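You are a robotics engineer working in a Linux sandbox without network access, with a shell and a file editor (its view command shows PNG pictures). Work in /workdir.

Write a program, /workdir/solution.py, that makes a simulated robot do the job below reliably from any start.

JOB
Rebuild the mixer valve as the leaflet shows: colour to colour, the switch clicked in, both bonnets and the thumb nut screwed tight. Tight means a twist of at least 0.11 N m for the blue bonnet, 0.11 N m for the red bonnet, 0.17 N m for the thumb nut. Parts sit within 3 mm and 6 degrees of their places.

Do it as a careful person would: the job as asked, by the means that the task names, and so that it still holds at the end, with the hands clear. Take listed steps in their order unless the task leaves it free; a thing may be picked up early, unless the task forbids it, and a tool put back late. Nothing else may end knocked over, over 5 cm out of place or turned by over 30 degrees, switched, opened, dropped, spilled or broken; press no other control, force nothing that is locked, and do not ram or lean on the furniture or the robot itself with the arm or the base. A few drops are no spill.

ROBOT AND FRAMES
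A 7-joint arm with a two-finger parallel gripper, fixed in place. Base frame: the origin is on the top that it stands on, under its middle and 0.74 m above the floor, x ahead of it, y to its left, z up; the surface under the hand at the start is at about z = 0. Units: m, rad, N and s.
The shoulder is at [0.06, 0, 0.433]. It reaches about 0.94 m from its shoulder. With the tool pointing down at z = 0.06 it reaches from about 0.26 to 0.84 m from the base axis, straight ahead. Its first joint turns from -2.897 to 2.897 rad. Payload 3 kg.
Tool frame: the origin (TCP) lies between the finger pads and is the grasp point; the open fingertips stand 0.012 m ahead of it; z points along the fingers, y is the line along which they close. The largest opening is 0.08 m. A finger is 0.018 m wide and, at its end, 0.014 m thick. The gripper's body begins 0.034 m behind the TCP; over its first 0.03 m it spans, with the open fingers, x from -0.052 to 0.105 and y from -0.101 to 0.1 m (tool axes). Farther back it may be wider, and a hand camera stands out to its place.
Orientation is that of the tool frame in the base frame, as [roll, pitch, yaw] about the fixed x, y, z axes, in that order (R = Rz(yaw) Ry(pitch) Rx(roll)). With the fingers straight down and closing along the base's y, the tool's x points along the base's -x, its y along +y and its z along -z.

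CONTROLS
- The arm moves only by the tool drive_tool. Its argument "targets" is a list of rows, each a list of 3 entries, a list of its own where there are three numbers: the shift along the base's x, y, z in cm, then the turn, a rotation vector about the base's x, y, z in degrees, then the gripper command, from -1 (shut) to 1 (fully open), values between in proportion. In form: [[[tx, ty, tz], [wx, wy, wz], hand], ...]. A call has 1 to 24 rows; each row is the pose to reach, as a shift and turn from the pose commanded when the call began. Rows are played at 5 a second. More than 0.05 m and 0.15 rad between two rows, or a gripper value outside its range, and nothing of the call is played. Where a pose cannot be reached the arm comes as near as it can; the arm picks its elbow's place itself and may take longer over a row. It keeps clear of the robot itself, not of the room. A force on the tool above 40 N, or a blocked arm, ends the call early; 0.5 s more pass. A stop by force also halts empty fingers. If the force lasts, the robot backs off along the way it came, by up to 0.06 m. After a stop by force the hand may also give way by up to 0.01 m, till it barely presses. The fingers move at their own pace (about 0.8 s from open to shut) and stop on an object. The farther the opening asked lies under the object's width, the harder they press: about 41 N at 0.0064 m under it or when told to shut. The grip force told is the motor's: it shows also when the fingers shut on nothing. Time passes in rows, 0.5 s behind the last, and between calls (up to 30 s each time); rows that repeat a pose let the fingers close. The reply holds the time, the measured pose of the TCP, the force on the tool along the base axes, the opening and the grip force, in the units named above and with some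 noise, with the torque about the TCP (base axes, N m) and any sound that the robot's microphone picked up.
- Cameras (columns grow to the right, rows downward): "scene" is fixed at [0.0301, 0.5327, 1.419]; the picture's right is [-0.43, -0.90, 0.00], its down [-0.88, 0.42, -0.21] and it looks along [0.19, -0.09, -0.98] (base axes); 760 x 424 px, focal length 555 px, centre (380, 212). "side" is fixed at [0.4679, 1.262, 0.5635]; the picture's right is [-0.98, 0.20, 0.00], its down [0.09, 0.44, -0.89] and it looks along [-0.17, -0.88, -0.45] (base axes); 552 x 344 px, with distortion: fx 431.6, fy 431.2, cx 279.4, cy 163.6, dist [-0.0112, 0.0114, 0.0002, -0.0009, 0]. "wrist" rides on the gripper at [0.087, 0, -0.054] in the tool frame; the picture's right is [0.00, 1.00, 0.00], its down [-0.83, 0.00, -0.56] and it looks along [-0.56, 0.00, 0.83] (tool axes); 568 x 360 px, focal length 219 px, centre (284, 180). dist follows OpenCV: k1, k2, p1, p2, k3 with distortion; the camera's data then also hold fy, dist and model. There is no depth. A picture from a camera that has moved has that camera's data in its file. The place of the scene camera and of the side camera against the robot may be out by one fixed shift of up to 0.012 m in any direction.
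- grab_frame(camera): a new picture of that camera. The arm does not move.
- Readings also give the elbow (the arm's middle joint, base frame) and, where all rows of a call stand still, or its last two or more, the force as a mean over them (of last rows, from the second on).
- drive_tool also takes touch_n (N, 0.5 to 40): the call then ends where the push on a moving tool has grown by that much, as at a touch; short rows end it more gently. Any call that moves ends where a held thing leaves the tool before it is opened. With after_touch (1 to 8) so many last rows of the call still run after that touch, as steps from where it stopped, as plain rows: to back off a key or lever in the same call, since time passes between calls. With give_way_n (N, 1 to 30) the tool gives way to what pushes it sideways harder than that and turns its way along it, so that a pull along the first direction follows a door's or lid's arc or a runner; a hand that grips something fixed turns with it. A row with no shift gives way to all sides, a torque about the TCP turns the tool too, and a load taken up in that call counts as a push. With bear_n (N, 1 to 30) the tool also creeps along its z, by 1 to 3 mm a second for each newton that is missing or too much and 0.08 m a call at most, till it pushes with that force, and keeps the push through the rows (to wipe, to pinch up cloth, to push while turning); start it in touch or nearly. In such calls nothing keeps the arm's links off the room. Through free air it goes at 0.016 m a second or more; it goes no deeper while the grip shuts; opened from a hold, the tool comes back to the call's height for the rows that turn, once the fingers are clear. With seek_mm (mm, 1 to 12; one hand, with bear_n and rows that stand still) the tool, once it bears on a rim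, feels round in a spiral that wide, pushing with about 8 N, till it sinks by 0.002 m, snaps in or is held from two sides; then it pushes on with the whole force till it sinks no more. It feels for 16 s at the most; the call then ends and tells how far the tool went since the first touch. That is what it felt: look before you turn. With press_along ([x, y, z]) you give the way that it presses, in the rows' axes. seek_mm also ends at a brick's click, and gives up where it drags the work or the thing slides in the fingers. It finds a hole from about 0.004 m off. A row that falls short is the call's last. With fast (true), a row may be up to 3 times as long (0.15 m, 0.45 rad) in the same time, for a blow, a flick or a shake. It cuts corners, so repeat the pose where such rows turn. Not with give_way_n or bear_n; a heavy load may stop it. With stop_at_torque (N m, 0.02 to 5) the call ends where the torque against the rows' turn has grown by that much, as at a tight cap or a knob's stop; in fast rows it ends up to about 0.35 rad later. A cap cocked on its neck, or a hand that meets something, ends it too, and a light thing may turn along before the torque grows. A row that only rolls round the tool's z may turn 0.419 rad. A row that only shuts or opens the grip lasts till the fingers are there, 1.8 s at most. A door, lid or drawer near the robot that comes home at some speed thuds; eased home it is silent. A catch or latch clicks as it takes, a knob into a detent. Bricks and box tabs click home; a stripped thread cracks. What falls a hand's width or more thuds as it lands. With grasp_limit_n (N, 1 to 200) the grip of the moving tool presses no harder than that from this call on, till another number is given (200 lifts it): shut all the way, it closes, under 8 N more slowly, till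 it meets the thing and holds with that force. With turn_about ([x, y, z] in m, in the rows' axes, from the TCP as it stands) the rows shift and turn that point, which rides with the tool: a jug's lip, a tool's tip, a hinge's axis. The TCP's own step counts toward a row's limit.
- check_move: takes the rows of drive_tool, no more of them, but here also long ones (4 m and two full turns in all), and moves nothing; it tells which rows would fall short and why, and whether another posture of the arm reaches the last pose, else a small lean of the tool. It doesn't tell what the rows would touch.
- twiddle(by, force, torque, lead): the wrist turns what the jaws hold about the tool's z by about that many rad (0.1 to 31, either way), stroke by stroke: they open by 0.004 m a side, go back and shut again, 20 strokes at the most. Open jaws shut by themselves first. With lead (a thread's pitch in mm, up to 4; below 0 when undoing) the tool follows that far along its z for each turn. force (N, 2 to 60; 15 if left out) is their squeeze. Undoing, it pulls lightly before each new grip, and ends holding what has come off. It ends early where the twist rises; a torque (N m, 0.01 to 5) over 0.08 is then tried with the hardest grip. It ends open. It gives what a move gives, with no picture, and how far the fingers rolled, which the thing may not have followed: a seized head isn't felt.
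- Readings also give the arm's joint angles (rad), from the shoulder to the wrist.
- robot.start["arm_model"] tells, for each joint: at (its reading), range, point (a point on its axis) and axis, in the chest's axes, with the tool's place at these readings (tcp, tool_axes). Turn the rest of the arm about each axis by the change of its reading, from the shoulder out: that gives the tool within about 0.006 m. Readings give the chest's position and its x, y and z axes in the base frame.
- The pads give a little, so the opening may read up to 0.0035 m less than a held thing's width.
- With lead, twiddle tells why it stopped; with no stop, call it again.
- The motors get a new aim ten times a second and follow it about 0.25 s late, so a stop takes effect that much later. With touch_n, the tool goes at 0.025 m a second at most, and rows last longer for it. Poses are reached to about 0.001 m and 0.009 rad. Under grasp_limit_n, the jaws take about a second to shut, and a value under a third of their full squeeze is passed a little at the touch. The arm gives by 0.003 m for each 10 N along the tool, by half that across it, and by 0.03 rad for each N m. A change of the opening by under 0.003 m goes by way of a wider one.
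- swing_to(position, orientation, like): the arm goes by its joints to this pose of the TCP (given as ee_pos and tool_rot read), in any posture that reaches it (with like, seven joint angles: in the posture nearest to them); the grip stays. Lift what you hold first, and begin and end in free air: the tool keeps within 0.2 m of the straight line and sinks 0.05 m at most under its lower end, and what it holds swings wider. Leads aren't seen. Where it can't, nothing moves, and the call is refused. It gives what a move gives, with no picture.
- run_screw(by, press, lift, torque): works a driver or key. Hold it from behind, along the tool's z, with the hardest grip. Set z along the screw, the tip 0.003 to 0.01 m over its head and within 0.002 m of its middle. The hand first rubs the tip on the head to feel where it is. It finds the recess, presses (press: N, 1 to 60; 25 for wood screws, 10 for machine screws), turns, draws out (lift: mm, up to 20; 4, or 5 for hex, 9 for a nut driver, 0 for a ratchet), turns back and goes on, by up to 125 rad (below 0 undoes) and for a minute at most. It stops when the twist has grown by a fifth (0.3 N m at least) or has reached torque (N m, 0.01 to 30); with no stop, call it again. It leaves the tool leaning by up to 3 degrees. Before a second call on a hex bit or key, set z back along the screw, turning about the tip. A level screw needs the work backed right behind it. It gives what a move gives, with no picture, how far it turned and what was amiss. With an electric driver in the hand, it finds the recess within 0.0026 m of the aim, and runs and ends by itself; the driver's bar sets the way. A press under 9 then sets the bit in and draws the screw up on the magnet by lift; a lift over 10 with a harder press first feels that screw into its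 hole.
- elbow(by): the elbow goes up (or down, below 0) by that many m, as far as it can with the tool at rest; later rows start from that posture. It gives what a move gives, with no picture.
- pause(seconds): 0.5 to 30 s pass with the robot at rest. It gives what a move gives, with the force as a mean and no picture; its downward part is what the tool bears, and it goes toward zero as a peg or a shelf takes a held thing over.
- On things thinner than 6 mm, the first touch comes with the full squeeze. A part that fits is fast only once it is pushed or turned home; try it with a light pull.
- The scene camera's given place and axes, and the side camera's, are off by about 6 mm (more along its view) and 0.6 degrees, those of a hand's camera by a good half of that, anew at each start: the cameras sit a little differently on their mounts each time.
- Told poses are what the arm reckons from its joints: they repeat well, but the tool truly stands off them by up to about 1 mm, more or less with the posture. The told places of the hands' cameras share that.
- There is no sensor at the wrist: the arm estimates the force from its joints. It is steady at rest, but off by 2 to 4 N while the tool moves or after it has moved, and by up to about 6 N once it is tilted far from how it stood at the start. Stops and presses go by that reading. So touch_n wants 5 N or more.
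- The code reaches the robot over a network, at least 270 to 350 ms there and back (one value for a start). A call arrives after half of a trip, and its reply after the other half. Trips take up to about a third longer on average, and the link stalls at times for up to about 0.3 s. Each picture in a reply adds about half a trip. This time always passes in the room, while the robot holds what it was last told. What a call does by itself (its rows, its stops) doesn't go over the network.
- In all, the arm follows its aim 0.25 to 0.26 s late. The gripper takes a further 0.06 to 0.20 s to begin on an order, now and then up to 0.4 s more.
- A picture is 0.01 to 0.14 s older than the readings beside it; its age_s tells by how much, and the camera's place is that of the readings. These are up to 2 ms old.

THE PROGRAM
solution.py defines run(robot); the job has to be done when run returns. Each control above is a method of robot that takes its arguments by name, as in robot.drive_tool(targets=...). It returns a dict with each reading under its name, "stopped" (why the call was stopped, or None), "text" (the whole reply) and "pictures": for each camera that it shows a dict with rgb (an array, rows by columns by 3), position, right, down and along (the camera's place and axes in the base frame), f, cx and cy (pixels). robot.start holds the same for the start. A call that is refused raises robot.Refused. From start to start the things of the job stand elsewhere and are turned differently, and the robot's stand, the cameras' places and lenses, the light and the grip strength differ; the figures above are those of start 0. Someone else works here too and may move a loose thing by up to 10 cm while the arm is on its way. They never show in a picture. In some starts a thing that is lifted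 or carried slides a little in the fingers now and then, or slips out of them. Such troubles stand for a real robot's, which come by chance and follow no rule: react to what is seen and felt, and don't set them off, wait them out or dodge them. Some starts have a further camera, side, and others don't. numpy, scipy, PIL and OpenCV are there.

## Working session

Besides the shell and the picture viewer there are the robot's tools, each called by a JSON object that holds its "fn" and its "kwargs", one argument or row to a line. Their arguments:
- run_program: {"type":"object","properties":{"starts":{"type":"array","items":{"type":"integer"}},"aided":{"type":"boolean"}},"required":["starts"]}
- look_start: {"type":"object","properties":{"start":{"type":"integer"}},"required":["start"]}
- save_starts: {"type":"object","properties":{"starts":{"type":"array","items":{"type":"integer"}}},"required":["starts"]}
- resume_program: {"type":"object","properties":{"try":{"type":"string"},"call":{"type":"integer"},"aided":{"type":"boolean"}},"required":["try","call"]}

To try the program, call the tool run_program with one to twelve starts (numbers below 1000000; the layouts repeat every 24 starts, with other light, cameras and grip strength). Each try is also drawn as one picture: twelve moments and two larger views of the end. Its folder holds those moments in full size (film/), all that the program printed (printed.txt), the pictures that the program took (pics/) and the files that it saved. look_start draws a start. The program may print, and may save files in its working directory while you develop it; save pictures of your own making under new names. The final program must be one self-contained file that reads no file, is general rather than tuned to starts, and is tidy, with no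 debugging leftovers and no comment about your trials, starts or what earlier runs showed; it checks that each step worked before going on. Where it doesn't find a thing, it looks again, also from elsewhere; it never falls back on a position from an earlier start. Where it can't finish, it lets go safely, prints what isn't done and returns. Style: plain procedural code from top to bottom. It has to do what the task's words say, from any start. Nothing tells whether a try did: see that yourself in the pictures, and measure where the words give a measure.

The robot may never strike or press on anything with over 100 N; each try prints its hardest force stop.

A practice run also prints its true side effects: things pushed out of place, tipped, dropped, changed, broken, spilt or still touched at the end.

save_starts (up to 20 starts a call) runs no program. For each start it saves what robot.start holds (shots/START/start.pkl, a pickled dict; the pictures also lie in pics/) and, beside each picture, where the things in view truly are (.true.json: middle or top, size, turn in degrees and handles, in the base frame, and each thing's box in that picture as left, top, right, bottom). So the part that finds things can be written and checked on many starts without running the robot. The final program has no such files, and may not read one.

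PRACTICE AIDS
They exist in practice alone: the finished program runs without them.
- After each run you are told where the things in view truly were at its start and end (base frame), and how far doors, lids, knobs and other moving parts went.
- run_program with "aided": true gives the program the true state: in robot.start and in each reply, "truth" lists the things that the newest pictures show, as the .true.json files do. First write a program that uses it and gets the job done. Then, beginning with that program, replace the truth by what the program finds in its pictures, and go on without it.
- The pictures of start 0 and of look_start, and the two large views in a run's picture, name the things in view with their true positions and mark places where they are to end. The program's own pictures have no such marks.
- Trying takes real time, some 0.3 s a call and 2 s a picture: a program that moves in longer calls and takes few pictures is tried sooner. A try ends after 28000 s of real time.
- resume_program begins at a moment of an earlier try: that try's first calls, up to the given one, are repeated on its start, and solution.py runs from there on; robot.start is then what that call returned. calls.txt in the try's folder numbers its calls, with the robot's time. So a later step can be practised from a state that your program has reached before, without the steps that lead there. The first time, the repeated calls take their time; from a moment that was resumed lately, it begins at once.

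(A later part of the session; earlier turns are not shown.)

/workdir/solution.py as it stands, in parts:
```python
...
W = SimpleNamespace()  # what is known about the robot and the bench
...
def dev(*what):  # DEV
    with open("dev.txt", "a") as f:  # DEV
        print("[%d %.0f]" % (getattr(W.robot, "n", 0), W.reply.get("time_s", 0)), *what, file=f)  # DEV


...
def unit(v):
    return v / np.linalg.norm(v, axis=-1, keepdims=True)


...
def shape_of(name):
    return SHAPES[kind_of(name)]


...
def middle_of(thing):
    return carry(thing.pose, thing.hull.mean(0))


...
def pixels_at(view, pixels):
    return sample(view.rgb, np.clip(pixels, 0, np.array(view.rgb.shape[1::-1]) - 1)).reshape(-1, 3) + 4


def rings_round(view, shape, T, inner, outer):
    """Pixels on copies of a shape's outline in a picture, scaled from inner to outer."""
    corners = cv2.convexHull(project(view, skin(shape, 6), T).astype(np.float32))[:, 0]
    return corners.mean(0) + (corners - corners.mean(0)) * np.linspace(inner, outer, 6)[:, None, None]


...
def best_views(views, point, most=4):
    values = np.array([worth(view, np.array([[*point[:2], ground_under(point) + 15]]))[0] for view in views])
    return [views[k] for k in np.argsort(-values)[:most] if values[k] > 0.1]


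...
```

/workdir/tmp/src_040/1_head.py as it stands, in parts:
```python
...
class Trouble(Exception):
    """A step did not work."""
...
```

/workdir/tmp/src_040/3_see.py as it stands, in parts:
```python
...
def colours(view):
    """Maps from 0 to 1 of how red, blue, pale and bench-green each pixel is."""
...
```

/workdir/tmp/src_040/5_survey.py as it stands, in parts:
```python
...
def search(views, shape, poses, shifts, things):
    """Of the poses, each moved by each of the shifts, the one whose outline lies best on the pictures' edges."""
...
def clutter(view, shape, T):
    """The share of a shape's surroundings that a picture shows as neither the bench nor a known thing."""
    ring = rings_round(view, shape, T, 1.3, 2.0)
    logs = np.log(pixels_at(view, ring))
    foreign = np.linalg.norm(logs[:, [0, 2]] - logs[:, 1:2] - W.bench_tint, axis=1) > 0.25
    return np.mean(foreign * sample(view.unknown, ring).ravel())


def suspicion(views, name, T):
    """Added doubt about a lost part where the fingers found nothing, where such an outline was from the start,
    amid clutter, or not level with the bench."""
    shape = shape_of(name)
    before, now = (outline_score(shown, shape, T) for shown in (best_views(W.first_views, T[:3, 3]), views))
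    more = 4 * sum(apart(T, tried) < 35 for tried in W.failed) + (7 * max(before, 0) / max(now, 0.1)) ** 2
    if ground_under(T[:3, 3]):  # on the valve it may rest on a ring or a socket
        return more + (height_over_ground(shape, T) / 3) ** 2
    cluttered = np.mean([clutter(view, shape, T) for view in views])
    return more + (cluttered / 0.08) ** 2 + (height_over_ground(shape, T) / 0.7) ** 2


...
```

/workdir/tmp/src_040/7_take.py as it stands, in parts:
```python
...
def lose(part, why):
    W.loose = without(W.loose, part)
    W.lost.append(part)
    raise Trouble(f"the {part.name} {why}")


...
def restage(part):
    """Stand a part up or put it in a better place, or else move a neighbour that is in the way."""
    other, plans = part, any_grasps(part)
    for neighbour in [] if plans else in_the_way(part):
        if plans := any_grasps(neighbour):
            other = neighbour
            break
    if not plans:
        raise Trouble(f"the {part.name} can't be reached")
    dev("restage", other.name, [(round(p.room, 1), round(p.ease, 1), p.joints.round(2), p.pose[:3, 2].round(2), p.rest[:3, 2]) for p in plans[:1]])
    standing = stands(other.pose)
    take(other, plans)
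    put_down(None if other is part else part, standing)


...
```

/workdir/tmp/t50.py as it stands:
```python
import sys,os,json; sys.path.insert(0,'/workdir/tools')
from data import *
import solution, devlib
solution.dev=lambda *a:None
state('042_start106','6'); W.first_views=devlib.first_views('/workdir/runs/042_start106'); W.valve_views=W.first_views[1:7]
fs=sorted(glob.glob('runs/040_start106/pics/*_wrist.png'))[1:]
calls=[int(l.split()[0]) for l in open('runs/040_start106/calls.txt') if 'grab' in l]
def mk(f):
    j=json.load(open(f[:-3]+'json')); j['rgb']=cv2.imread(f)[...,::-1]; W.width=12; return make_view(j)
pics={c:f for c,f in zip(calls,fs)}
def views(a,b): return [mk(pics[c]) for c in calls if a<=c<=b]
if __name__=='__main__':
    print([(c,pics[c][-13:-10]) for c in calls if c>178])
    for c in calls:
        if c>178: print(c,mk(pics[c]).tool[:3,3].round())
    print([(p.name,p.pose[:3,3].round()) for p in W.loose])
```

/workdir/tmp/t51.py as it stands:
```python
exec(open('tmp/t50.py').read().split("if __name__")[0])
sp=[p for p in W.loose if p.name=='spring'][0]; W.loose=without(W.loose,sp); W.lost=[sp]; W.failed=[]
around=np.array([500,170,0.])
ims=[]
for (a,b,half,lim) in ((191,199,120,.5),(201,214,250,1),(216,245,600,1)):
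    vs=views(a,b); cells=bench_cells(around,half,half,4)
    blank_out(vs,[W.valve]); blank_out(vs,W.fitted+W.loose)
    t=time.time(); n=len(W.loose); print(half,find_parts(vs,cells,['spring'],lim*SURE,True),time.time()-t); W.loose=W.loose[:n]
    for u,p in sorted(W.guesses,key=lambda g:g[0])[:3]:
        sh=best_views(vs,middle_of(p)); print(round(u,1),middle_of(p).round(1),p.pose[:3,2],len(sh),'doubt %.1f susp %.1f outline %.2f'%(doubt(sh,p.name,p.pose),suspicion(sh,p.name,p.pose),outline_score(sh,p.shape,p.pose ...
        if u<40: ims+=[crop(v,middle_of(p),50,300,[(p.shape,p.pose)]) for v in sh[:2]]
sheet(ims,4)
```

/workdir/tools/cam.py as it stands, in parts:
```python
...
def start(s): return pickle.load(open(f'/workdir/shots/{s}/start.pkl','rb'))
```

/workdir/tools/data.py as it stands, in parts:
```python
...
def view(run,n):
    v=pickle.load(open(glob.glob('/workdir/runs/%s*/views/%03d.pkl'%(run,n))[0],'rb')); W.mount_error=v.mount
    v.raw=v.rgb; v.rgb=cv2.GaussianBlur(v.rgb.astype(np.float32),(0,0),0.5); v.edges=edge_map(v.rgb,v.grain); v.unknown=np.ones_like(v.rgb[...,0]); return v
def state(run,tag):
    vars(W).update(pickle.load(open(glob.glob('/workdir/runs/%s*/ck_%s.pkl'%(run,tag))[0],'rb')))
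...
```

```bash
cd /workdir && cat > tmp/t52.py <<'E'
import sys,os,json,re; sys.path.insert(0,'/workdir/tools')
from data import *
import solution
solution.dev=lambda *a:None
def stands_out(view,shape,T):
    inside,around=(np.log(pixels_at(view,rings_round(view,shape,T,*s))) for s in ((0.1,0.8),(1.5,2.2)))
    d=inside-np.median(around,0)
    ch=d[:,[0,2]]-d[:,1:2]
    return np.r_[np.sqrt((d**2).mean()), np.linalg.norm(ch.mean(0)), np.sqrt((ch**2).sum(1).mean()),np.median(np.abs(d).max(1))]
if __name__=='__main__':
  for f in sorted(glob.glob('runs/0[23]*/dev.txt')):
    run=f.split('/')[1]
    if not os.path.exists(f[:-7]+'views') or not os.path.exists(f[:-7]+'ck_s.pkl'): continue
    ns=sorted(int(x[:-4]) for x in os.listdir(f[:-7]+'views'))
    for l in open(f):
        m=re.match(r"\[(\d+) \d+\]\s+found (\S*) ?\[\('([a-z ]+)', array\(\[(.*?)\]\), array\(\[(.*?)\]\), ([\d.]+)",l)
        if not m or m.group(3) not in('spring','core','piston','sleeve'): continue
        n=int(m.group(1)); p=np.array(eval(m.group(4))); z=unit(np.array(eval(m.group(5))))
        if p[2]>60 or (m.group(3)!='spring' and abs(z[2])>0.5 and m.group(3)!='core'): continue
        state(run,'s'); x=unit(np.cross(z,[0.3,0.5,0.8])); T=np.eye(4); T[:3,:3]=np.c_[x,np.cross(z,x),z]; T[:3,3]=p
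        vs=[view(run,k) for k in ns if n-14<=k<=n]; sh=best_views(vs,p)
        if sh: print(run,n,m.group(3),'up' if abs(z[2])>.5 else 'ly',m.group(6),len(sh),np.mean([stands_out(v,shape_of(m.group(3)),T) for v in sh],0))
E
python3 tmp/t52.py | sort -k3,4 -s; cat >> tmp/t51.py <<'E'
from t52 import stands_out
for u,p in sorted(W.guesses,key=lambda g:g[0])[:8]:
    sh=best_views(vs,middle_of(p)); print('false',round(u,1),np.mean([stands_out(v,p.shape,p.pose) for v in sh],0))
E
python3 tmp/t51.py | grep false
```

```text
023_start12 81 core ly 4.8 4 [0.7  0.27 0.29 0.67]
023_start9 219 core ly 15.4 2 [0.52 0.29 0.29 0.7 ]
027_start20 400 core ly 2.9 4 [0.65 0.25 0.26 0.59]
031_start53 392 core ly 5.8 3 [0.85 0.29 0.31 0.94]
031_start53 416 core ly 8.4 4 [0.7  0.28 0.3  0.63]
031_start53 469 core ly 5.0 4 [0.59 0.24 0.26 0.52]
031_start53 509 core ly 5.1 3 [0.57 0.2  0.22 0.46]
033_start71 341 core ly 7.7 4 [0.71 0.27 0.29 0.67]
033_start71 385 core ly 5.3 4 [0.75 0.25 0.27 0.74]
035_start81 302 core ly 7.2 3 [0.59 0.24 0.26 0.61]
035_start81 345 core ly 2.9 4 [0.76 0.23 0.25 0.72]
035_start83 83 core ly 5.7 4 [0.52 0.24 0.26 0.39]
035_start84 288 core ly 3.5 3 [0.73 0.25 0.27 0.82]
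035_start84 313 core ly 4.5 4 [0.85 0.27 0.29 0.81]
035_start87 530 core ly 8.1 4 [0.61 0.25 0.26 0.65]
039_start94 445 core ly 9.6 4 [0.68 0.26 0.27 0.64]
039_start94 468 core ly 3.3 4 [0.71 0.27 0.27 0.74]
039_start95 541 core ly 9.3 3 [0.66 0.18 0.22 0.53]
023_start12 107 core up 3.3 4 [0.56 0.11 0.25 0.6 ]
027_start20 424 core up 4.4 4 [0.85 0.13 0.24 0.92]
031_start53 443 core up 7.3 4 [0.63 0.2  0.28 0.75]
031_start53 536 core up 4.4 4 [0.65 0.14 0.21 0.7 ]
033_start71 411 core up 2.1 4 [0.54 0.08 0.21 0.6 ]
035_start81 372 core up 3.3 4 [0.73 0.14 0.22 0.8 ]
035_start84 337 core up 3.7 4 [0.64 0.11 0.24 0.73]
035_start87 506 core up 5.0 4 [0.77 0.1  0.19 0.76]
035_start87 555 core up 6.2 4 [0.77 0.15 0.22 0.9 ]
035_start88 594 core up 18.0 3 [0.54 0.2  0.23 0.63]
039_start94 492 core up 1.8 4 [0.57 0.11 0.2  0.62]
039_start95 589 core up 4.6 4 [0.55 0.16 0.21 0.62]
023_start10 91 piston ly 1.1 4 [0.71 0.28 0.28 0.85]
023_start7 76 piston ly 0.5 4 [0.72 0.28 0.28 0.9 ]
023_start7 99 piston ly 0.5 4 [0.71 0.27 0.27 0.89]
035_start83 468 piston ly 8.7 1 [0.72 0.23 0.23 0.89]
035_start85 259 piston ly 20.7 2 [0.48 0.18 0.22 0.34]
035_start86 563 piston ly 8.5 2 [0.43 0.12 0.19 0.41]
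039_start89 200 piston ly 1.0 4 [0.77 0.28 0.28 0.95]
039_start92 171 piston ly 0.8 2 [0.71 0.31 0.31 0.86]
039_start93 158 piston ly 0.8 4 [0.76 0.29 0.29 0.95]
039_start93 184 piston ly 1.1 4 [0.78 0.3  0.3  0.97]
023_start11 117 sleeve ly 2.5 4 [0.57 0.42 0.42 0.81]
023_start8 224 sleeve ly 3.5 4 [0.64 0.44 0.44 0.83]
035_start83 180 sleeve ly 9.0 4 [0.62 0.42 0.42 0.82]
035_start83 222 sleeve ly 4.1 4 [0.62 0.44 0.44 0.88]
039_start95 177 sleeve ly 3.4 4 [0.59 0.42 0.42 0.83]
023_start12 199 spring ly 11.6 4 [0.21 0.1  0.12 0.26]
023_start12 223 spring ly 19.6 4 [0.17 0.12 0.15 0.16]
023_start12 242 spring ly 18.7 3 [0.38 0.13 0.27 0.06]
023_start12 265 spring ly 21.4 4 [0.18 0.05 0.12 0.11]
023_start12 311 spring ly 13.5 4 [0.11 0.05 0.07 0.13]
023_start9 389 spring ly 1.5 4 [0.39 0.18 0.19 0.4 ]
023_start9 413 spring ly 0.3 4 [0.38 0.19 0.21 0.4 ]
023_start9 434 spring ly 0.9 4 [0.38 0.16 0.18 0.42]
023_start9 458 spring ly 0.2 4 [0.4  0.21 0.23 0.4 ]
023_start9 481 spring ly 1.3 4 [0.41 0.19 0.21 0.42]
023_start9 505 spring ly 0.6 4 [0.37 0.21 0.23 0.38]
023_start9 528 spring ly 2.3 4 [0.38 0.19 0.21 0.4 ]
039_start95 343 spring ly 2.3 3 [0.39 0.2  0.21 0.4 ]
023_start9 552 spring up 0.3 4 [0.44 0.19 0.21 0.39]
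026_start20 204 spring up 0.7 4 [0.6  0.26 0.29 0.58]
027_start20 214 spring up 4.8 4 [0.58 0.25 0.26 0.49]
034_start66 202 spring up 5.6 4 [0.57 0.22 0.26 0.53]
039_start89 265 spring up 10.3 4 [0.48 0.22 0.23 0.46]
039_start91 262 spring up 2.3 4 [0.48 0.2  0.21 0.42]
039_start92 289 spring up 15.4 2 [0.53 0.21 0.23 0.56]
039_start95 392 spring up 2.1 4 [0.48 0.22 0.23 0.48]
039_start96 266 spring up 7.1 4 [0.47 0.19 0.2  0.47]
false 13.0 [0.15 0.01 0.02 0.17]
false 15.2 [0.11 0.01 0.01 0.12]
false 20.2 [0.15 0.02 0.02 0.16]
false 24.1 [0.06 0.01 0.01 0.06]
false 26.1 [0.64 0.04 0.04 0.61]
false 33.9 [0.41 0.08 0.09 0.46]
false 41.7 [0.41 0.09 0.09 0.45]
false 58.9 [0.61 0.32 0.32 0.79]
```

```bash
cd /workdir && python3 - <<'E'
def sub(f,a,b):
    f='src/'+f; s=open(f).read(); assert s.count(a)==1,(f,a,s.count(a)); open(f,'w').write(s.replace(a,b))
sub('5_survey.py','''def suspicion(views, name, T):
    """Added doubt about a lost part where the fingers found nothing, where such an outline was from the start,
    amid clutter, or not level with the bench."""''','''def plainness(view, shape, T):
    """How nearly (0 to 1) a picture shows a shape's inside in the very hue of its surroundings."""
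    inside, around = (pixels_at(view, rings_round(view, shape, T, *scales)) for scales in ((0.1, 0.8), (1.5, 2.2)))
    change = np.log(inside / np.median(around, 0))
    return max(1 - np.linalg.norm(change[:, [0, 2]] - change[:, 1:2], axis=1).mean() / 0.12, 0)


def suspicion(views, name, T):
    """Added doubt about a lost part where it could not be taken, where such an outline was from the start,
    amid clutter, on bare bench, or not level with the bench."""''')
sub('5_survey.py','''    cluttered = np.mean([clutter(view, shape, T) for view in views])
    return more + (cluttered / 0.08) ** 2 + (height''','''    cluttered, plain = np.mean([(clutter(view, shape, T), plainness(view, shape, T)) for view in views], 0)
    return more + (cluttered / 0.08) ** 2 + (8 * plain) ** 2 + (height''')
sub('7_take.py','''        raise Trouble(f"the {part.name} can't be reached")''','''        W.failed.append(part.pose)
        lose(part, "can't be reached where it seems to be")''')
E
tools/build.sh dev/b1.py && python3 tmp/t51.py | grep -v false; sed -i 's/np.mean(\[stands_out(v,shape_of(m.group(3)),T) for v in sh\],0))/round(np.mean([plainness(v,shape_of(m.group(3)),T) for v in sh]),2))/' tmp/t52.py; python3 tmp/t52.py | awk '$NF>0'
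```

```text
120 ['spring'] 2.6629576683044434
83.3 [394.5 260.3   5.9] [ 0.09 -1.    0.  ] 2 doubt 37.5 susp 45.8 outline 0.14 [0.08 0.01 0.08 0.   0.   0.04 1.34]
92.8 [382.4 260.    5.8] [0.08 1.   0.  ] 2 doubt 42.9 susp 49.9 outline 0.13 [ 0.08  0.01 -0.    0.    0.    0.14  1.25]
98.3 [536.2 275.9   5.7] [-0.01 -1.    0.  ] 4 doubt 43.7 susp 54.6 outline 0.20 [ 0.39 -0.04 -0.03  0.    0.    0.26  1.25]
250 ['spring'] 5.291208744049072
51.5 [508.5 104.5   5.7] [0.09 1.   0.  ] 4 doubt 44.1 susp 7.5 outline 0.15 [ 0.03  0.   -0.48  0.    0.    0.13  1.28]
61.7 [251.1 276.2   5.7] [ 0.03 -1.    0.  ] 1 doubt 22.6 susp 34.1 outline 0.21 [ 0.4  -0.03  0.03  0.    0.    0.11  1.35]
68.7 [473.6 104.6   6.1] [-0.26  0.96  0.  ] 4 doubt 56.7 susp 12.0 outline 0.11 [ 0.01 -0.   -0.33  0.    0.    0.08  1.36]
600 ['spring'] 8.89018726348877
45.5 [500.6 104.    5.5] [-0.2   0.98  0.  ] 3 doubt 32.5 susp 13.0 outline 0.18 [ 0.05  0.01 -0.39  0.    0.    0.14  1.35]
53.9 [  90.5 -157.2    5.8] [-0.27  0.96  0.  ] 1 doubt 20.6 susp 28.3 outline 0.27 [-0.02 -0.01  0.62  0.    0.    0.06  2.28]
54.6 [474.3 104.4   5.9] [ 0.33 -0.95  0.  ] 3 doubt 34.9 susp 19.7 outline 0.17 [ 0.02  0.   -0.4   0.    0.    0.1   1.26]
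023_start12 199 spring ly 11.6 4 0.38
023_start12 223 spring ly 19.6 4 0.1
023_start12 242 spring ly 18.7 3 0.48
023_start12 265 spring ly 21.4 4 0.35
023_start12 311 spring ly 13.5 4 0.5
031_start53 443 core up 7.3 4 0.04
031_start53 536 core up 4.4 4 0.04
035_start83 83 core ly 5.7 4 0.11
035_start86 563 piston ly 8.5 2 0.05Traceback (most recent call last):
  File "/workdir/tmp/t51.py", line 12, in <module>
    sheet(ims,4)
    ~~~~~^^^^^^^
  File "/workdir/tools/data.py", line 32, in sheet
    ims=list(ims)+[ims[0]*0]*(-len(ims)%n); cv2.imwrite(path,np.vstack([np.hstack(ims[i:i+n]) for i in range(0,len(ims),n)]))
                   ~~~^^^
IndexError: list index out of range
```

{"fn": "save_starts", "kwargs": {
  "starts": [1000,1001,1002,1003,1004,1005,1006,1007,1008,1009,1010,1011,1012,1013,1014,1015,1016,1017,1018,1019]
}}

```text
shots/1000: start.pkl, pics/000_scene.true.json, pics/000_wrist.true.json, pics/000_side.true.json
shots/1001: start.pkl, pics/000_scene.true.json, pics/000_wrist.true.json, pics/000_side.true.json
shots/1002: start.pkl, pics/000_scene.true.json, pics/000_wrist.true.json, pics/000_side.true.json
shots/1003: start.pkl, pics/000_scene.true.json, pics/000_wrist.true.json, pics/000_side.true.json
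shots/1004: start.pkl, pics/000_scene.true.json, pics/000_wrist.true.json, pics/000_side.true.json
shots/1005: start.pkl, pics/000_scene.true.json, pics/000_wrist.true.json, pics/000_side.true.json
shots/1006: start.pkl, pics/000_scene.true.json, pics/000_wrist.true.json, pics/000_side.true.json
shots/1007: start.pkl, pics/000_scene.true.json, pics/000_wrist.true.json, pics/000_side.true.json
shots/1008: start.pkl, pics/000_scene.true.json, pics/000_wrist.true.json, pics/000_side.true.json
shots/1009: start.pkl, pics/000_scene.true.json, pics/000_wrist.true.json, pics/000_side.true.json
shots/1010: start.pkl, pics/000_scene.true.json, pics/000_wrist.true.json, pics/000_side.true.json
shots/1011: start.pkl, pics/000_scene.true.json, pics/000_wrist.true.json, pics/000_side.true.json
shots/1012: start.pkl, pics/000_scene.true.json, pics/000_wrist.true.json, pics/000_side.true.json
shots/1013: start.pkl, pics/000_scene.true.json, pics/000_wrist.true.json, pics/000_side.true.json
shots/1014: start.pkl, pics/000_scene.true.json, pics/000_wrist.true.json, pics/000_side.true.json
shots/1015: start.pkl, pics/000_scene.true.json, pics/000_wrist.true.json, pics/000_side.true.json
shots/1016: start.pkl, pics/000_scene.true.json, pics/000_wrist.true.json, pics/000_side.true.json
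shots/1017: start.pkl, pics/000_scene.true.json, pics/000_wrist.true.json, pics/000_side.true.json
shots/1018: start.pkl, pics/000_scene.true.json, pics/000_wrist.true.json, pics/000_side.true.json
shots/1019: start.pkl, pics/000_scene.true.json, pics/000_wrist.true.json, pics/000_side.true.json
```

{"fn": "save_starts", "kwargs": {
  "starts": [1020,1021,1022,1023,1024,1025,1026,1027,1028,1029,1030,1031,1032,1033,1034,1035,1036,1037,1038,1039]
}}

```text
shots/1020: start.pkl, pics/000_scene.true.json, pics/000_wrist.true.json, pics/000_side.true.json
shots/1021: start.pkl, pics/000_scene.true.json, pics/000_wrist.true.json, pics/000_side.true.json
shots/1022: start.pkl, pics/000_scene.true.json, pics/000_wrist.true.json, pics/000_side.true.json
shots/1023: start.pkl, pics/000_scene.true.json, pics/000_wrist.true.json, pics/000_side.true.json
shots/1024: start.pkl, pics/000_scene.true.json, pics/000_wrist.true.json, pics/000_side.true.json
shots/1025: start.pkl, pics/000_scene.true.json, pics/000_wrist.true.json, pics/000_side.true.json
shots/1026: start.pkl, pics/000_scene.true.json, pics/000_wrist.true.json, pics/000_side.true.json
shots/1027: start.pkl, pics/000_scene.true.json, pics/000_wrist.true.json, pics/000_side.true.json
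shots/1028: start.pkl, pics/000_scene.true.json, pics/000_wrist.true.json, pics/000_side.true.json
shots/1029: start.pkl, pics/000_scene.true.json, pics/000_wrist.true.json, pics/000_side.true.json
shots/1030: start.pkl, pics/000_scene.true.json, pics/000_wrist.true.json, pics/000_side.true.json
shots/1031: start.pkl, pics/000_scene.true.json, pics/000_wrist.true.json, pics/000_side.true.json
shots/1032: start.pkl, pics/000_scene.true.json, pics/000_wrist.true.json, pics/000_side.true.json
shots/1033: start.pkl, pics/000_scene.true.json, pics/000_wrist.true.json, pics/000_side.true.json
shots/1034: start.pkl, pics/000_scene.true.json, pics/000_wrist.true.json, pics/000_side.true.json
shots/1035: start.pkl, pics/000_scene.true.json, pics/000_wrist.true.json, pics/000_side.true.json
shots/1036: start.pkl, pics/000_scene.true.json, pics/000_wrist.true.json, pics/000_side.true.json
shots/1037: start.pkl, pics/000_scene.true.json, pics/000_wrist.true.json, pics/000_side.true.json
shots/1038: start.pkl, pics/000_scene.true.json, pics/000_wrist.true.json, pics/000_side.true.json
shots/1039: start.pkl, pics/000_scene.true.json, pics/000_wrist.true.json, pics/000_side.true.json
```

{"fn": "save_starts", "kwargs": {
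  "starts": [1040,1041,1042,1043,1044,1045,1046,1047,1048,1049,1050,1051,1052,1053,1054,1055,1056,1057,1058,1059]
}}

```text
shots/1040: start.pkl, pics/000_scene.true.json, pics/000_wrist.true.json, pics/000_side.true.json
shots/1041: start.pkl, pics/000_scene.true.json, pics/000_wrist.true.json, pics/000_side.true.json
shots/1042: start.pkl, pics/000_scene.true.json, pics/000_wrist.true.json, pics/000_side.true.json
shots/1043: start.pkl, pics/000_scene.true.json, pics/000_wrist.true.json, pics/000_side.true.json
shots/1044: start.pkl, pics/000_scene.true.json, pics/000_wrist.true.json, pics/000_side.true.json
shots/1045: start.pkl, pics/000_scene.true.json, pics/000_wrist.true.json, pics/000_side.true.json
shots/1046: start.pkl, pics/000_scene.true.json, pics/000_wrist.true.json, pics/000_side.true.json
shots/1047: start.pkl, pics/000_scene.true.json, pics/000_wrist.true.json, pics/000_side.true.json
shots/1048: start.pkl, pics/000_scene.true.json, pics/000_wrist.true.json, pics/000_side.true.json
shots/1049: start.pkl, pics/000_scene.true.json, pics/000_wrist.true.json, pics/000_side.true.json
shots/1050: start.pkl, pics/000_scene.true.json, pics/000_wrist.true.json, pics/000_side.true.json
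shots/1051: start.pkl, pics/000_scene.true.json, pics/000_wrist.true.json, pics/000_side.true.json
shots/1052: start.pkl, pics/000_scene.true.json, pics/000_wrist.true.json, pics/000_side.true.json
shots/1053: start.pkl, pics/000_scene.true.json, pics/000_wrist.true.json, pics/000_side.true.json
shots/1054: start.pkl, pics/000_scene.true.json, pics/000_wrist.true.json, pics/000_side.true.json
shots/1055: start.pkl, pics/000_scene.true.json, pics/000_wrist.true.json, pics/000_side.true.json
shots/1056: start.pkl, pics/000_scene.true.json, pics/000_wrist.true.json, pics/000_side.true.json
shots/1057: start.pkl, pics/000_scene.true.json, pics/000_wrist.true.json, pics/000_side.true.json
shots/1058: start.pkl, pics/000_scene.true.json, pics/000_wrist.true.json, pics/000_side.true.json
shots/1059: start.pkl, pics/000_scene.true.json, pics/000_wrist.true.json, pics/000_side.true.json
```

{"fn": "save_starts", "kwargs": {
  "starts": [1060,1061,1062,1063,1064,1065,1066,1067,1068,1069,1070,1071,1072,1073,1074,1075,1076,1077,1078,1079]
}}

```text
shots/1060: start.pkl, pics/000_scene.true.json, pics/000_wrist.true.json, pics/000_side.true.json
shots/1061: start.pkl, pics/000_scene.true.json, pics/000_wrist.true.json, pics/000_side.true.json
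shots/1062: start.pkl, pics/000_scene.true.json, pics/000_wrist.true.json, pics/000_side.true.json
shots/1063: start.pkl, pics/000_scene.true.json, pics/000_wrist.true.json, pics/000_side.true.json
shots/1064: start.pkl, pics/000_scene.true.json, pics/000_wrist.true.json, pics/000_side.true.json
shots/1065: start.pkl, pics/000_scene.true.json, pics/000_wrist.true.json, pics/000_side.true.json
shots/1066: start.pkl, pics/000_scene.true.json, pics/000_wrist.true.json, pics/000_side.true.json
shots/1067: start.pkl, pics/000_scene.true.json, pics/000_wrist.true.json, pics/000_side.true.json
shots/1068: start.pkl, pics/000_scene.true.json, pics/000_wrist.true.json, pics/000_side.true.json
shots/1069: start.pkl, pics/000_scene.true.json, pics/000_wrist.true.json, pics/000_side.true.json
shots/1070: start.pkl, pics/000_scene.true.json, pics/000_wrist.true.json, pics/000_side.true.json
shots/1071: start.pkl, pics/000_scene.true.json, pics/000_wrist.true.json, pics/000_side.true.json
shots/1072: start.pkl, pics/000_scene.true.json, pics/000_wrist.true.json, pics/000_side.true.json
shots/1073: start.pkl, pics/000_scene.true.json, pics/000_wrist.true.json, pics/000_side.true.json
shots/1074: start.pkl, pics/000_scene.true.json, pics/000_wrist.true.json, pics/000_side.true.json
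shots/1075: start.pkl, pics/000_scene.true.json, pics/000_wrist.true.json, pics/000_side.true.json
shots/1076: start.pkl, pics/000_scene.true.json, pics/000_wrist.true.json, pics/000_side.true.json
shots/1077: start.pkl, pics/000_scene.true.json, pics/000_wrist.true.json, pics/000_side.true.json
shots/1078: start.pkl, pics/000_scene.true.json, pics/000_wrist.true.json, pics/000_side.true.json
shots/1079: start.pkl, pics/000_scene.true.json, pics/000_wrist.true.json, pics/000_side.true.json
```

{"fn": "save_starts", "kwargs": {
  "starts": [1080,1081,1082,1083,1084,1085,1086,1087,1088,1089,1090,1091,1092,1093,1094,1095,1096,1097,1098,1099]
}}

```text
shots/1080: start.pkl, pics/000_scene.true.json, pics/000_wrist.true.json, pics/000_side.true.json
shots/1081: start.pkl, pics/000_scene.true.json, pics/000_wrist.true.json, pics/000_side.true.json
shots/1082: start.pkl, pics/000_scene.true.json, pics/000_wrist.true.json, pics/000_side.true.json
shots/1083: start.pkl, pics/000_scene.true.json, pics/000_wrist.true.json, pics/000_side.true.json
shots/1084: start.pkl, pics/000_scene.true.json, pics/000_wrist.true.json, pics/000_side.true.json
shots/1085: start.pkl, pics/000_scene.true.json, pics/000_wrist.true.json, pics/000_side.true.json
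shots/1086: start.pkl, pics/000_scene.true.json, pics/000_wrist.true.json, pics/000_side.true.json
shots/1087: start.pkl, pics/000_scene.true.json, pics/000_wrist.true.json, pics/000_side.true.json
shots/1088: start.pkl, pics/000_scene.true.json, pics/000_wrist.true.json, pics/000_side.true.json
shots/1089: start.pkl, pics/000_scene.true.json, pics/000_wrist.true.json, pics/000_side.true.json
shots/1090: start.pkl, pics/000_scene.true.json, pics/000_wrist.true.json, pics/000_side.true.json
shots/1091: start.pkl, pics/000_scene.true.json, pics/000_wrist.true.json, pics/000_side.true.json
shots/1092: start.pkl, pics/000_scene.true.json, pics/000_wrist.true.json, pics/000_side.true.json
shots/1093: start.pkl, pics/000_scene.true.json, pics/000_wrist.true.json, pics/000_side.true.json
shots/1094: start.pkl, pics/000_scene.true.json, pics/000_wrist.true.json, pics/000_side.true.json
shots/1095: start.pkl, pics/000_scene.true.json, pics/000_wrist.true.json, pics/000_side.true.json
shots/1096: start.pkl, pics/000_scene.true.json, pics/000_wrist.true.json, pics/000_side.true.json
shots/1097: start.pkl, pics/000_scene.true.json, pics/000_wrist.true.json, pics/000_side.true.json
shots/1098: start.pkl, pics/000_scene.true.json, pics/000_wrist.true.json, pics/000_side.true.json
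shots/1099: start.pkl, pics/000_scene.true.json, pics/000_wrist.true.json, pics/000_side.true.json
```

{"fn": "save_starts", "kwargs": {
  "starts": [1100,1101,1102,1103,1104,1105,1106,1107,1108,1109,1110,1111,1112,1113,1114,1115,1116,1117,1118,1119]
}}

```text
shots/1100: start.pkl, pics/000_scene.true.json, pics/000_wrist.true.json, pics/000_side.true.json
shots/1101: start.pkl, pics/000_scene.true.json, pics/000_wrist.true.json, pics/000_side.true.json
shots/1102: start.pkl, pics/000_scene.true.json, pics/000_wrist.true.json, pics/000_side.true.json
shots/1103: start.pkl, pics/000_scene.true.json, pics/000_wrist.true.json, pics/000_side.true.json
shots/1104: start.pkl, pics/000_scene.true.json, pics/000_wrist.true.json, pics/000_side.true.json
shots/1105: start.pkl, pics/000_scene.true.json, pics/000_wrist.true.json, pics/000_side.true.json
shots/1106: start.pkl, pics/000_scene.true.json, pics/000_wrist.true.json, pics/000_side.true.json
shots/1107: start.pkl, pics/000_scene.true.json, pics/000_wrist.true.json, pics/000_side.true.json
shots/1108: start.pkl, pics/000_scene.true.json, pics/000_wrist.true.json, pics/000_side.true.json
shots/1109: start.pkl, pics/000_scene.true.json, pics/000_wrist.true.json, pics/000_side.true.json
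shots/1110: start.pkl, pics/000_scene.true.json, pics/000_wrist.true.json, pics/000_side.true.json
shots/1111: start.pkl, pics/000_scene.true.json, pics/000_wrist.true.json, pics/000_side.true.json
shots/1112: start.pkl, pics/000_scene.true.json, pics/000_wrist.true.json, pics/000_side.true.json
shots/1113: start.pkl, pics/000_scene.true.json, pics/000_wrist.true.json, pics/000_side.true.json
shots/1114: start.pkl, pics/000_scene.true.json, pics/000_wrist.true.json, pics/000_side.true.json
shots/1115: start.pkl, pics/000_scene.true.json, pics/000_wrist.true.json, pics/000_side.true.json
shots/1116: start.pkl, pics/000_scene.true.json, pics/000_wrist.true.json, pics/000_side.true.json
shots/1117: start.pkl, pics/000_scene.true.json, pics/000_wrist.true.json, pics/000_side.true.json
shots/1118: start.pkl, pics/000_scene.true.json, pics/000_wrist.true.json, pics/000_side.true.json
shots/1119: start.pkl, pics/000_scene.true.json, pics/000_wrist.true.json, pics/000_side.true.json
```

```bash
cd /workdir && cat > tmp/t53.py <<'E'
import sys,glob,cv2,numpy as np,json,re
sys.path.insert(0,'/workdir'); import solution as S
from types import SimpleNamespace as N
def stats(f):
    im=cv2.imread(f)[...,::-1].astype(np.float32); rgb=cv2.GaussianBlur(im,(0,0),0.5)
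    grain=np.median(np.linalg.norm(rgb[:,2:]-rgb[:,:-2],axis=2))/2
    g=S.colours(N(rgb=rgb)).green>0.7
    if g.sum()<500: return [0]*7
    L=np.log(rgb[g]+4); tint=np.median(L[:,[0,2]]-L[:,1:2],0); gray=im.mean(2)
    e1=np.abs(cv2.Sobel(cv2.GaussianBlur(gray,(0,0),0.6),-1,1,0)); e2=np.abs(cv2.Sobel(cv2.GaussianBlur(gray,(0,0),2.0),-1,1,0))
    return [np.median(rgb[g][:,1]),np.percentile(rgb[g][:,1],95),grain/np.median(rgb[g][:,1])*100,*tint,np.percentile(e1,99.7)/np.percentile(e2,99.7),(im.max(2)>=254).mean()*100]
names='bright p95 grain tintR tintB sharp sat'.split()
old={int(re.search(r'start(\d+)',f).group(1)):f for f in sorted(glob.glob('runs/0[234]*/pics/000_wrist.png'))}
new={int(f.split('/')[1]):f for f in glob.glob('shots/1???/pics/000_wrist.png')}
O={k:stats(f) for k,f in old.items()}; Nw={k:stats(f) for k,f in new.items()}
for i,n in enumerate(names):
    for tag,D in(('ran',O),('new',Nw)):
        r=sorted((v[i],k) for k,v in D.items()); print(n,tag,len(r),' '.join('%d:%.2f'%(k,v) for v,k in r[:3]),'..',' '.join('%d:%.2f'%(k,v) for v,k in r[-3:]))
E
python3 tmp/t53.py
```

```text
bright ran 82 10:85.61 77:87.99 12:88.48 .. 51:164.58 49:173.70 70:222.79
bright new 120 1066:81.51 1006:83.70 1014:84.63 .. 1083:142.51 1045:158.07 1010:226.64
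p95 ran 82 12:100.09 99:103.81 73:104.55 .. 51:182.08 49:197.87 70:248.86
p95 new 120 1066:91.10 1116:92.34 1006:95.08 .. 1057:161.64 1045:178.06 1010:252.96
grain ran 82 98:0.69 50:0.71 69:0.76 .. 65:2.30 10:2.40 77:2.43
grain new 120 1010:0.56 1050:0.66 1103:0.68 .. 1076:2.18 1003:2.19 1014:2.53
tintR ran 82 65:-0.33 5:-0.33 1:-0.32 .. 83:-0.17 99:-0.17 14:-0.17
tintR new 120 1095:-0.38 1059:-0.34 1080:-0.33 .. 1114:-0.15 1072:-0.15 1043:-0.14
tintB ran 82 53:-0.28 54:-0.27 66:-0.27 .. 65:-0.07 10:-0.04 97:-0.04
tintB new 120 1114:-0.27 1108:-0.24 1112:-0.24 .. 1103:-0.09 1119:-0.09 1076:-0.08
sharp ran 82 71:1.69 63:1.75 95:1.79 .. 66:2.76 13:2.87 106:2.95
sharp new 120 1058:1.69 1003:1.71 1090:1.74 .. 1082:2.70 1015:2.74 1049:2.92
sat ran 82 4:0.00 12:0.00 17:0.00 .. 51:5.40 49:6.05 70:10.65
sat new 120 1001:0.00 1008:0.00 1014:0.00 .. 1002:2.64 1072:4.60 1010:7.60
```

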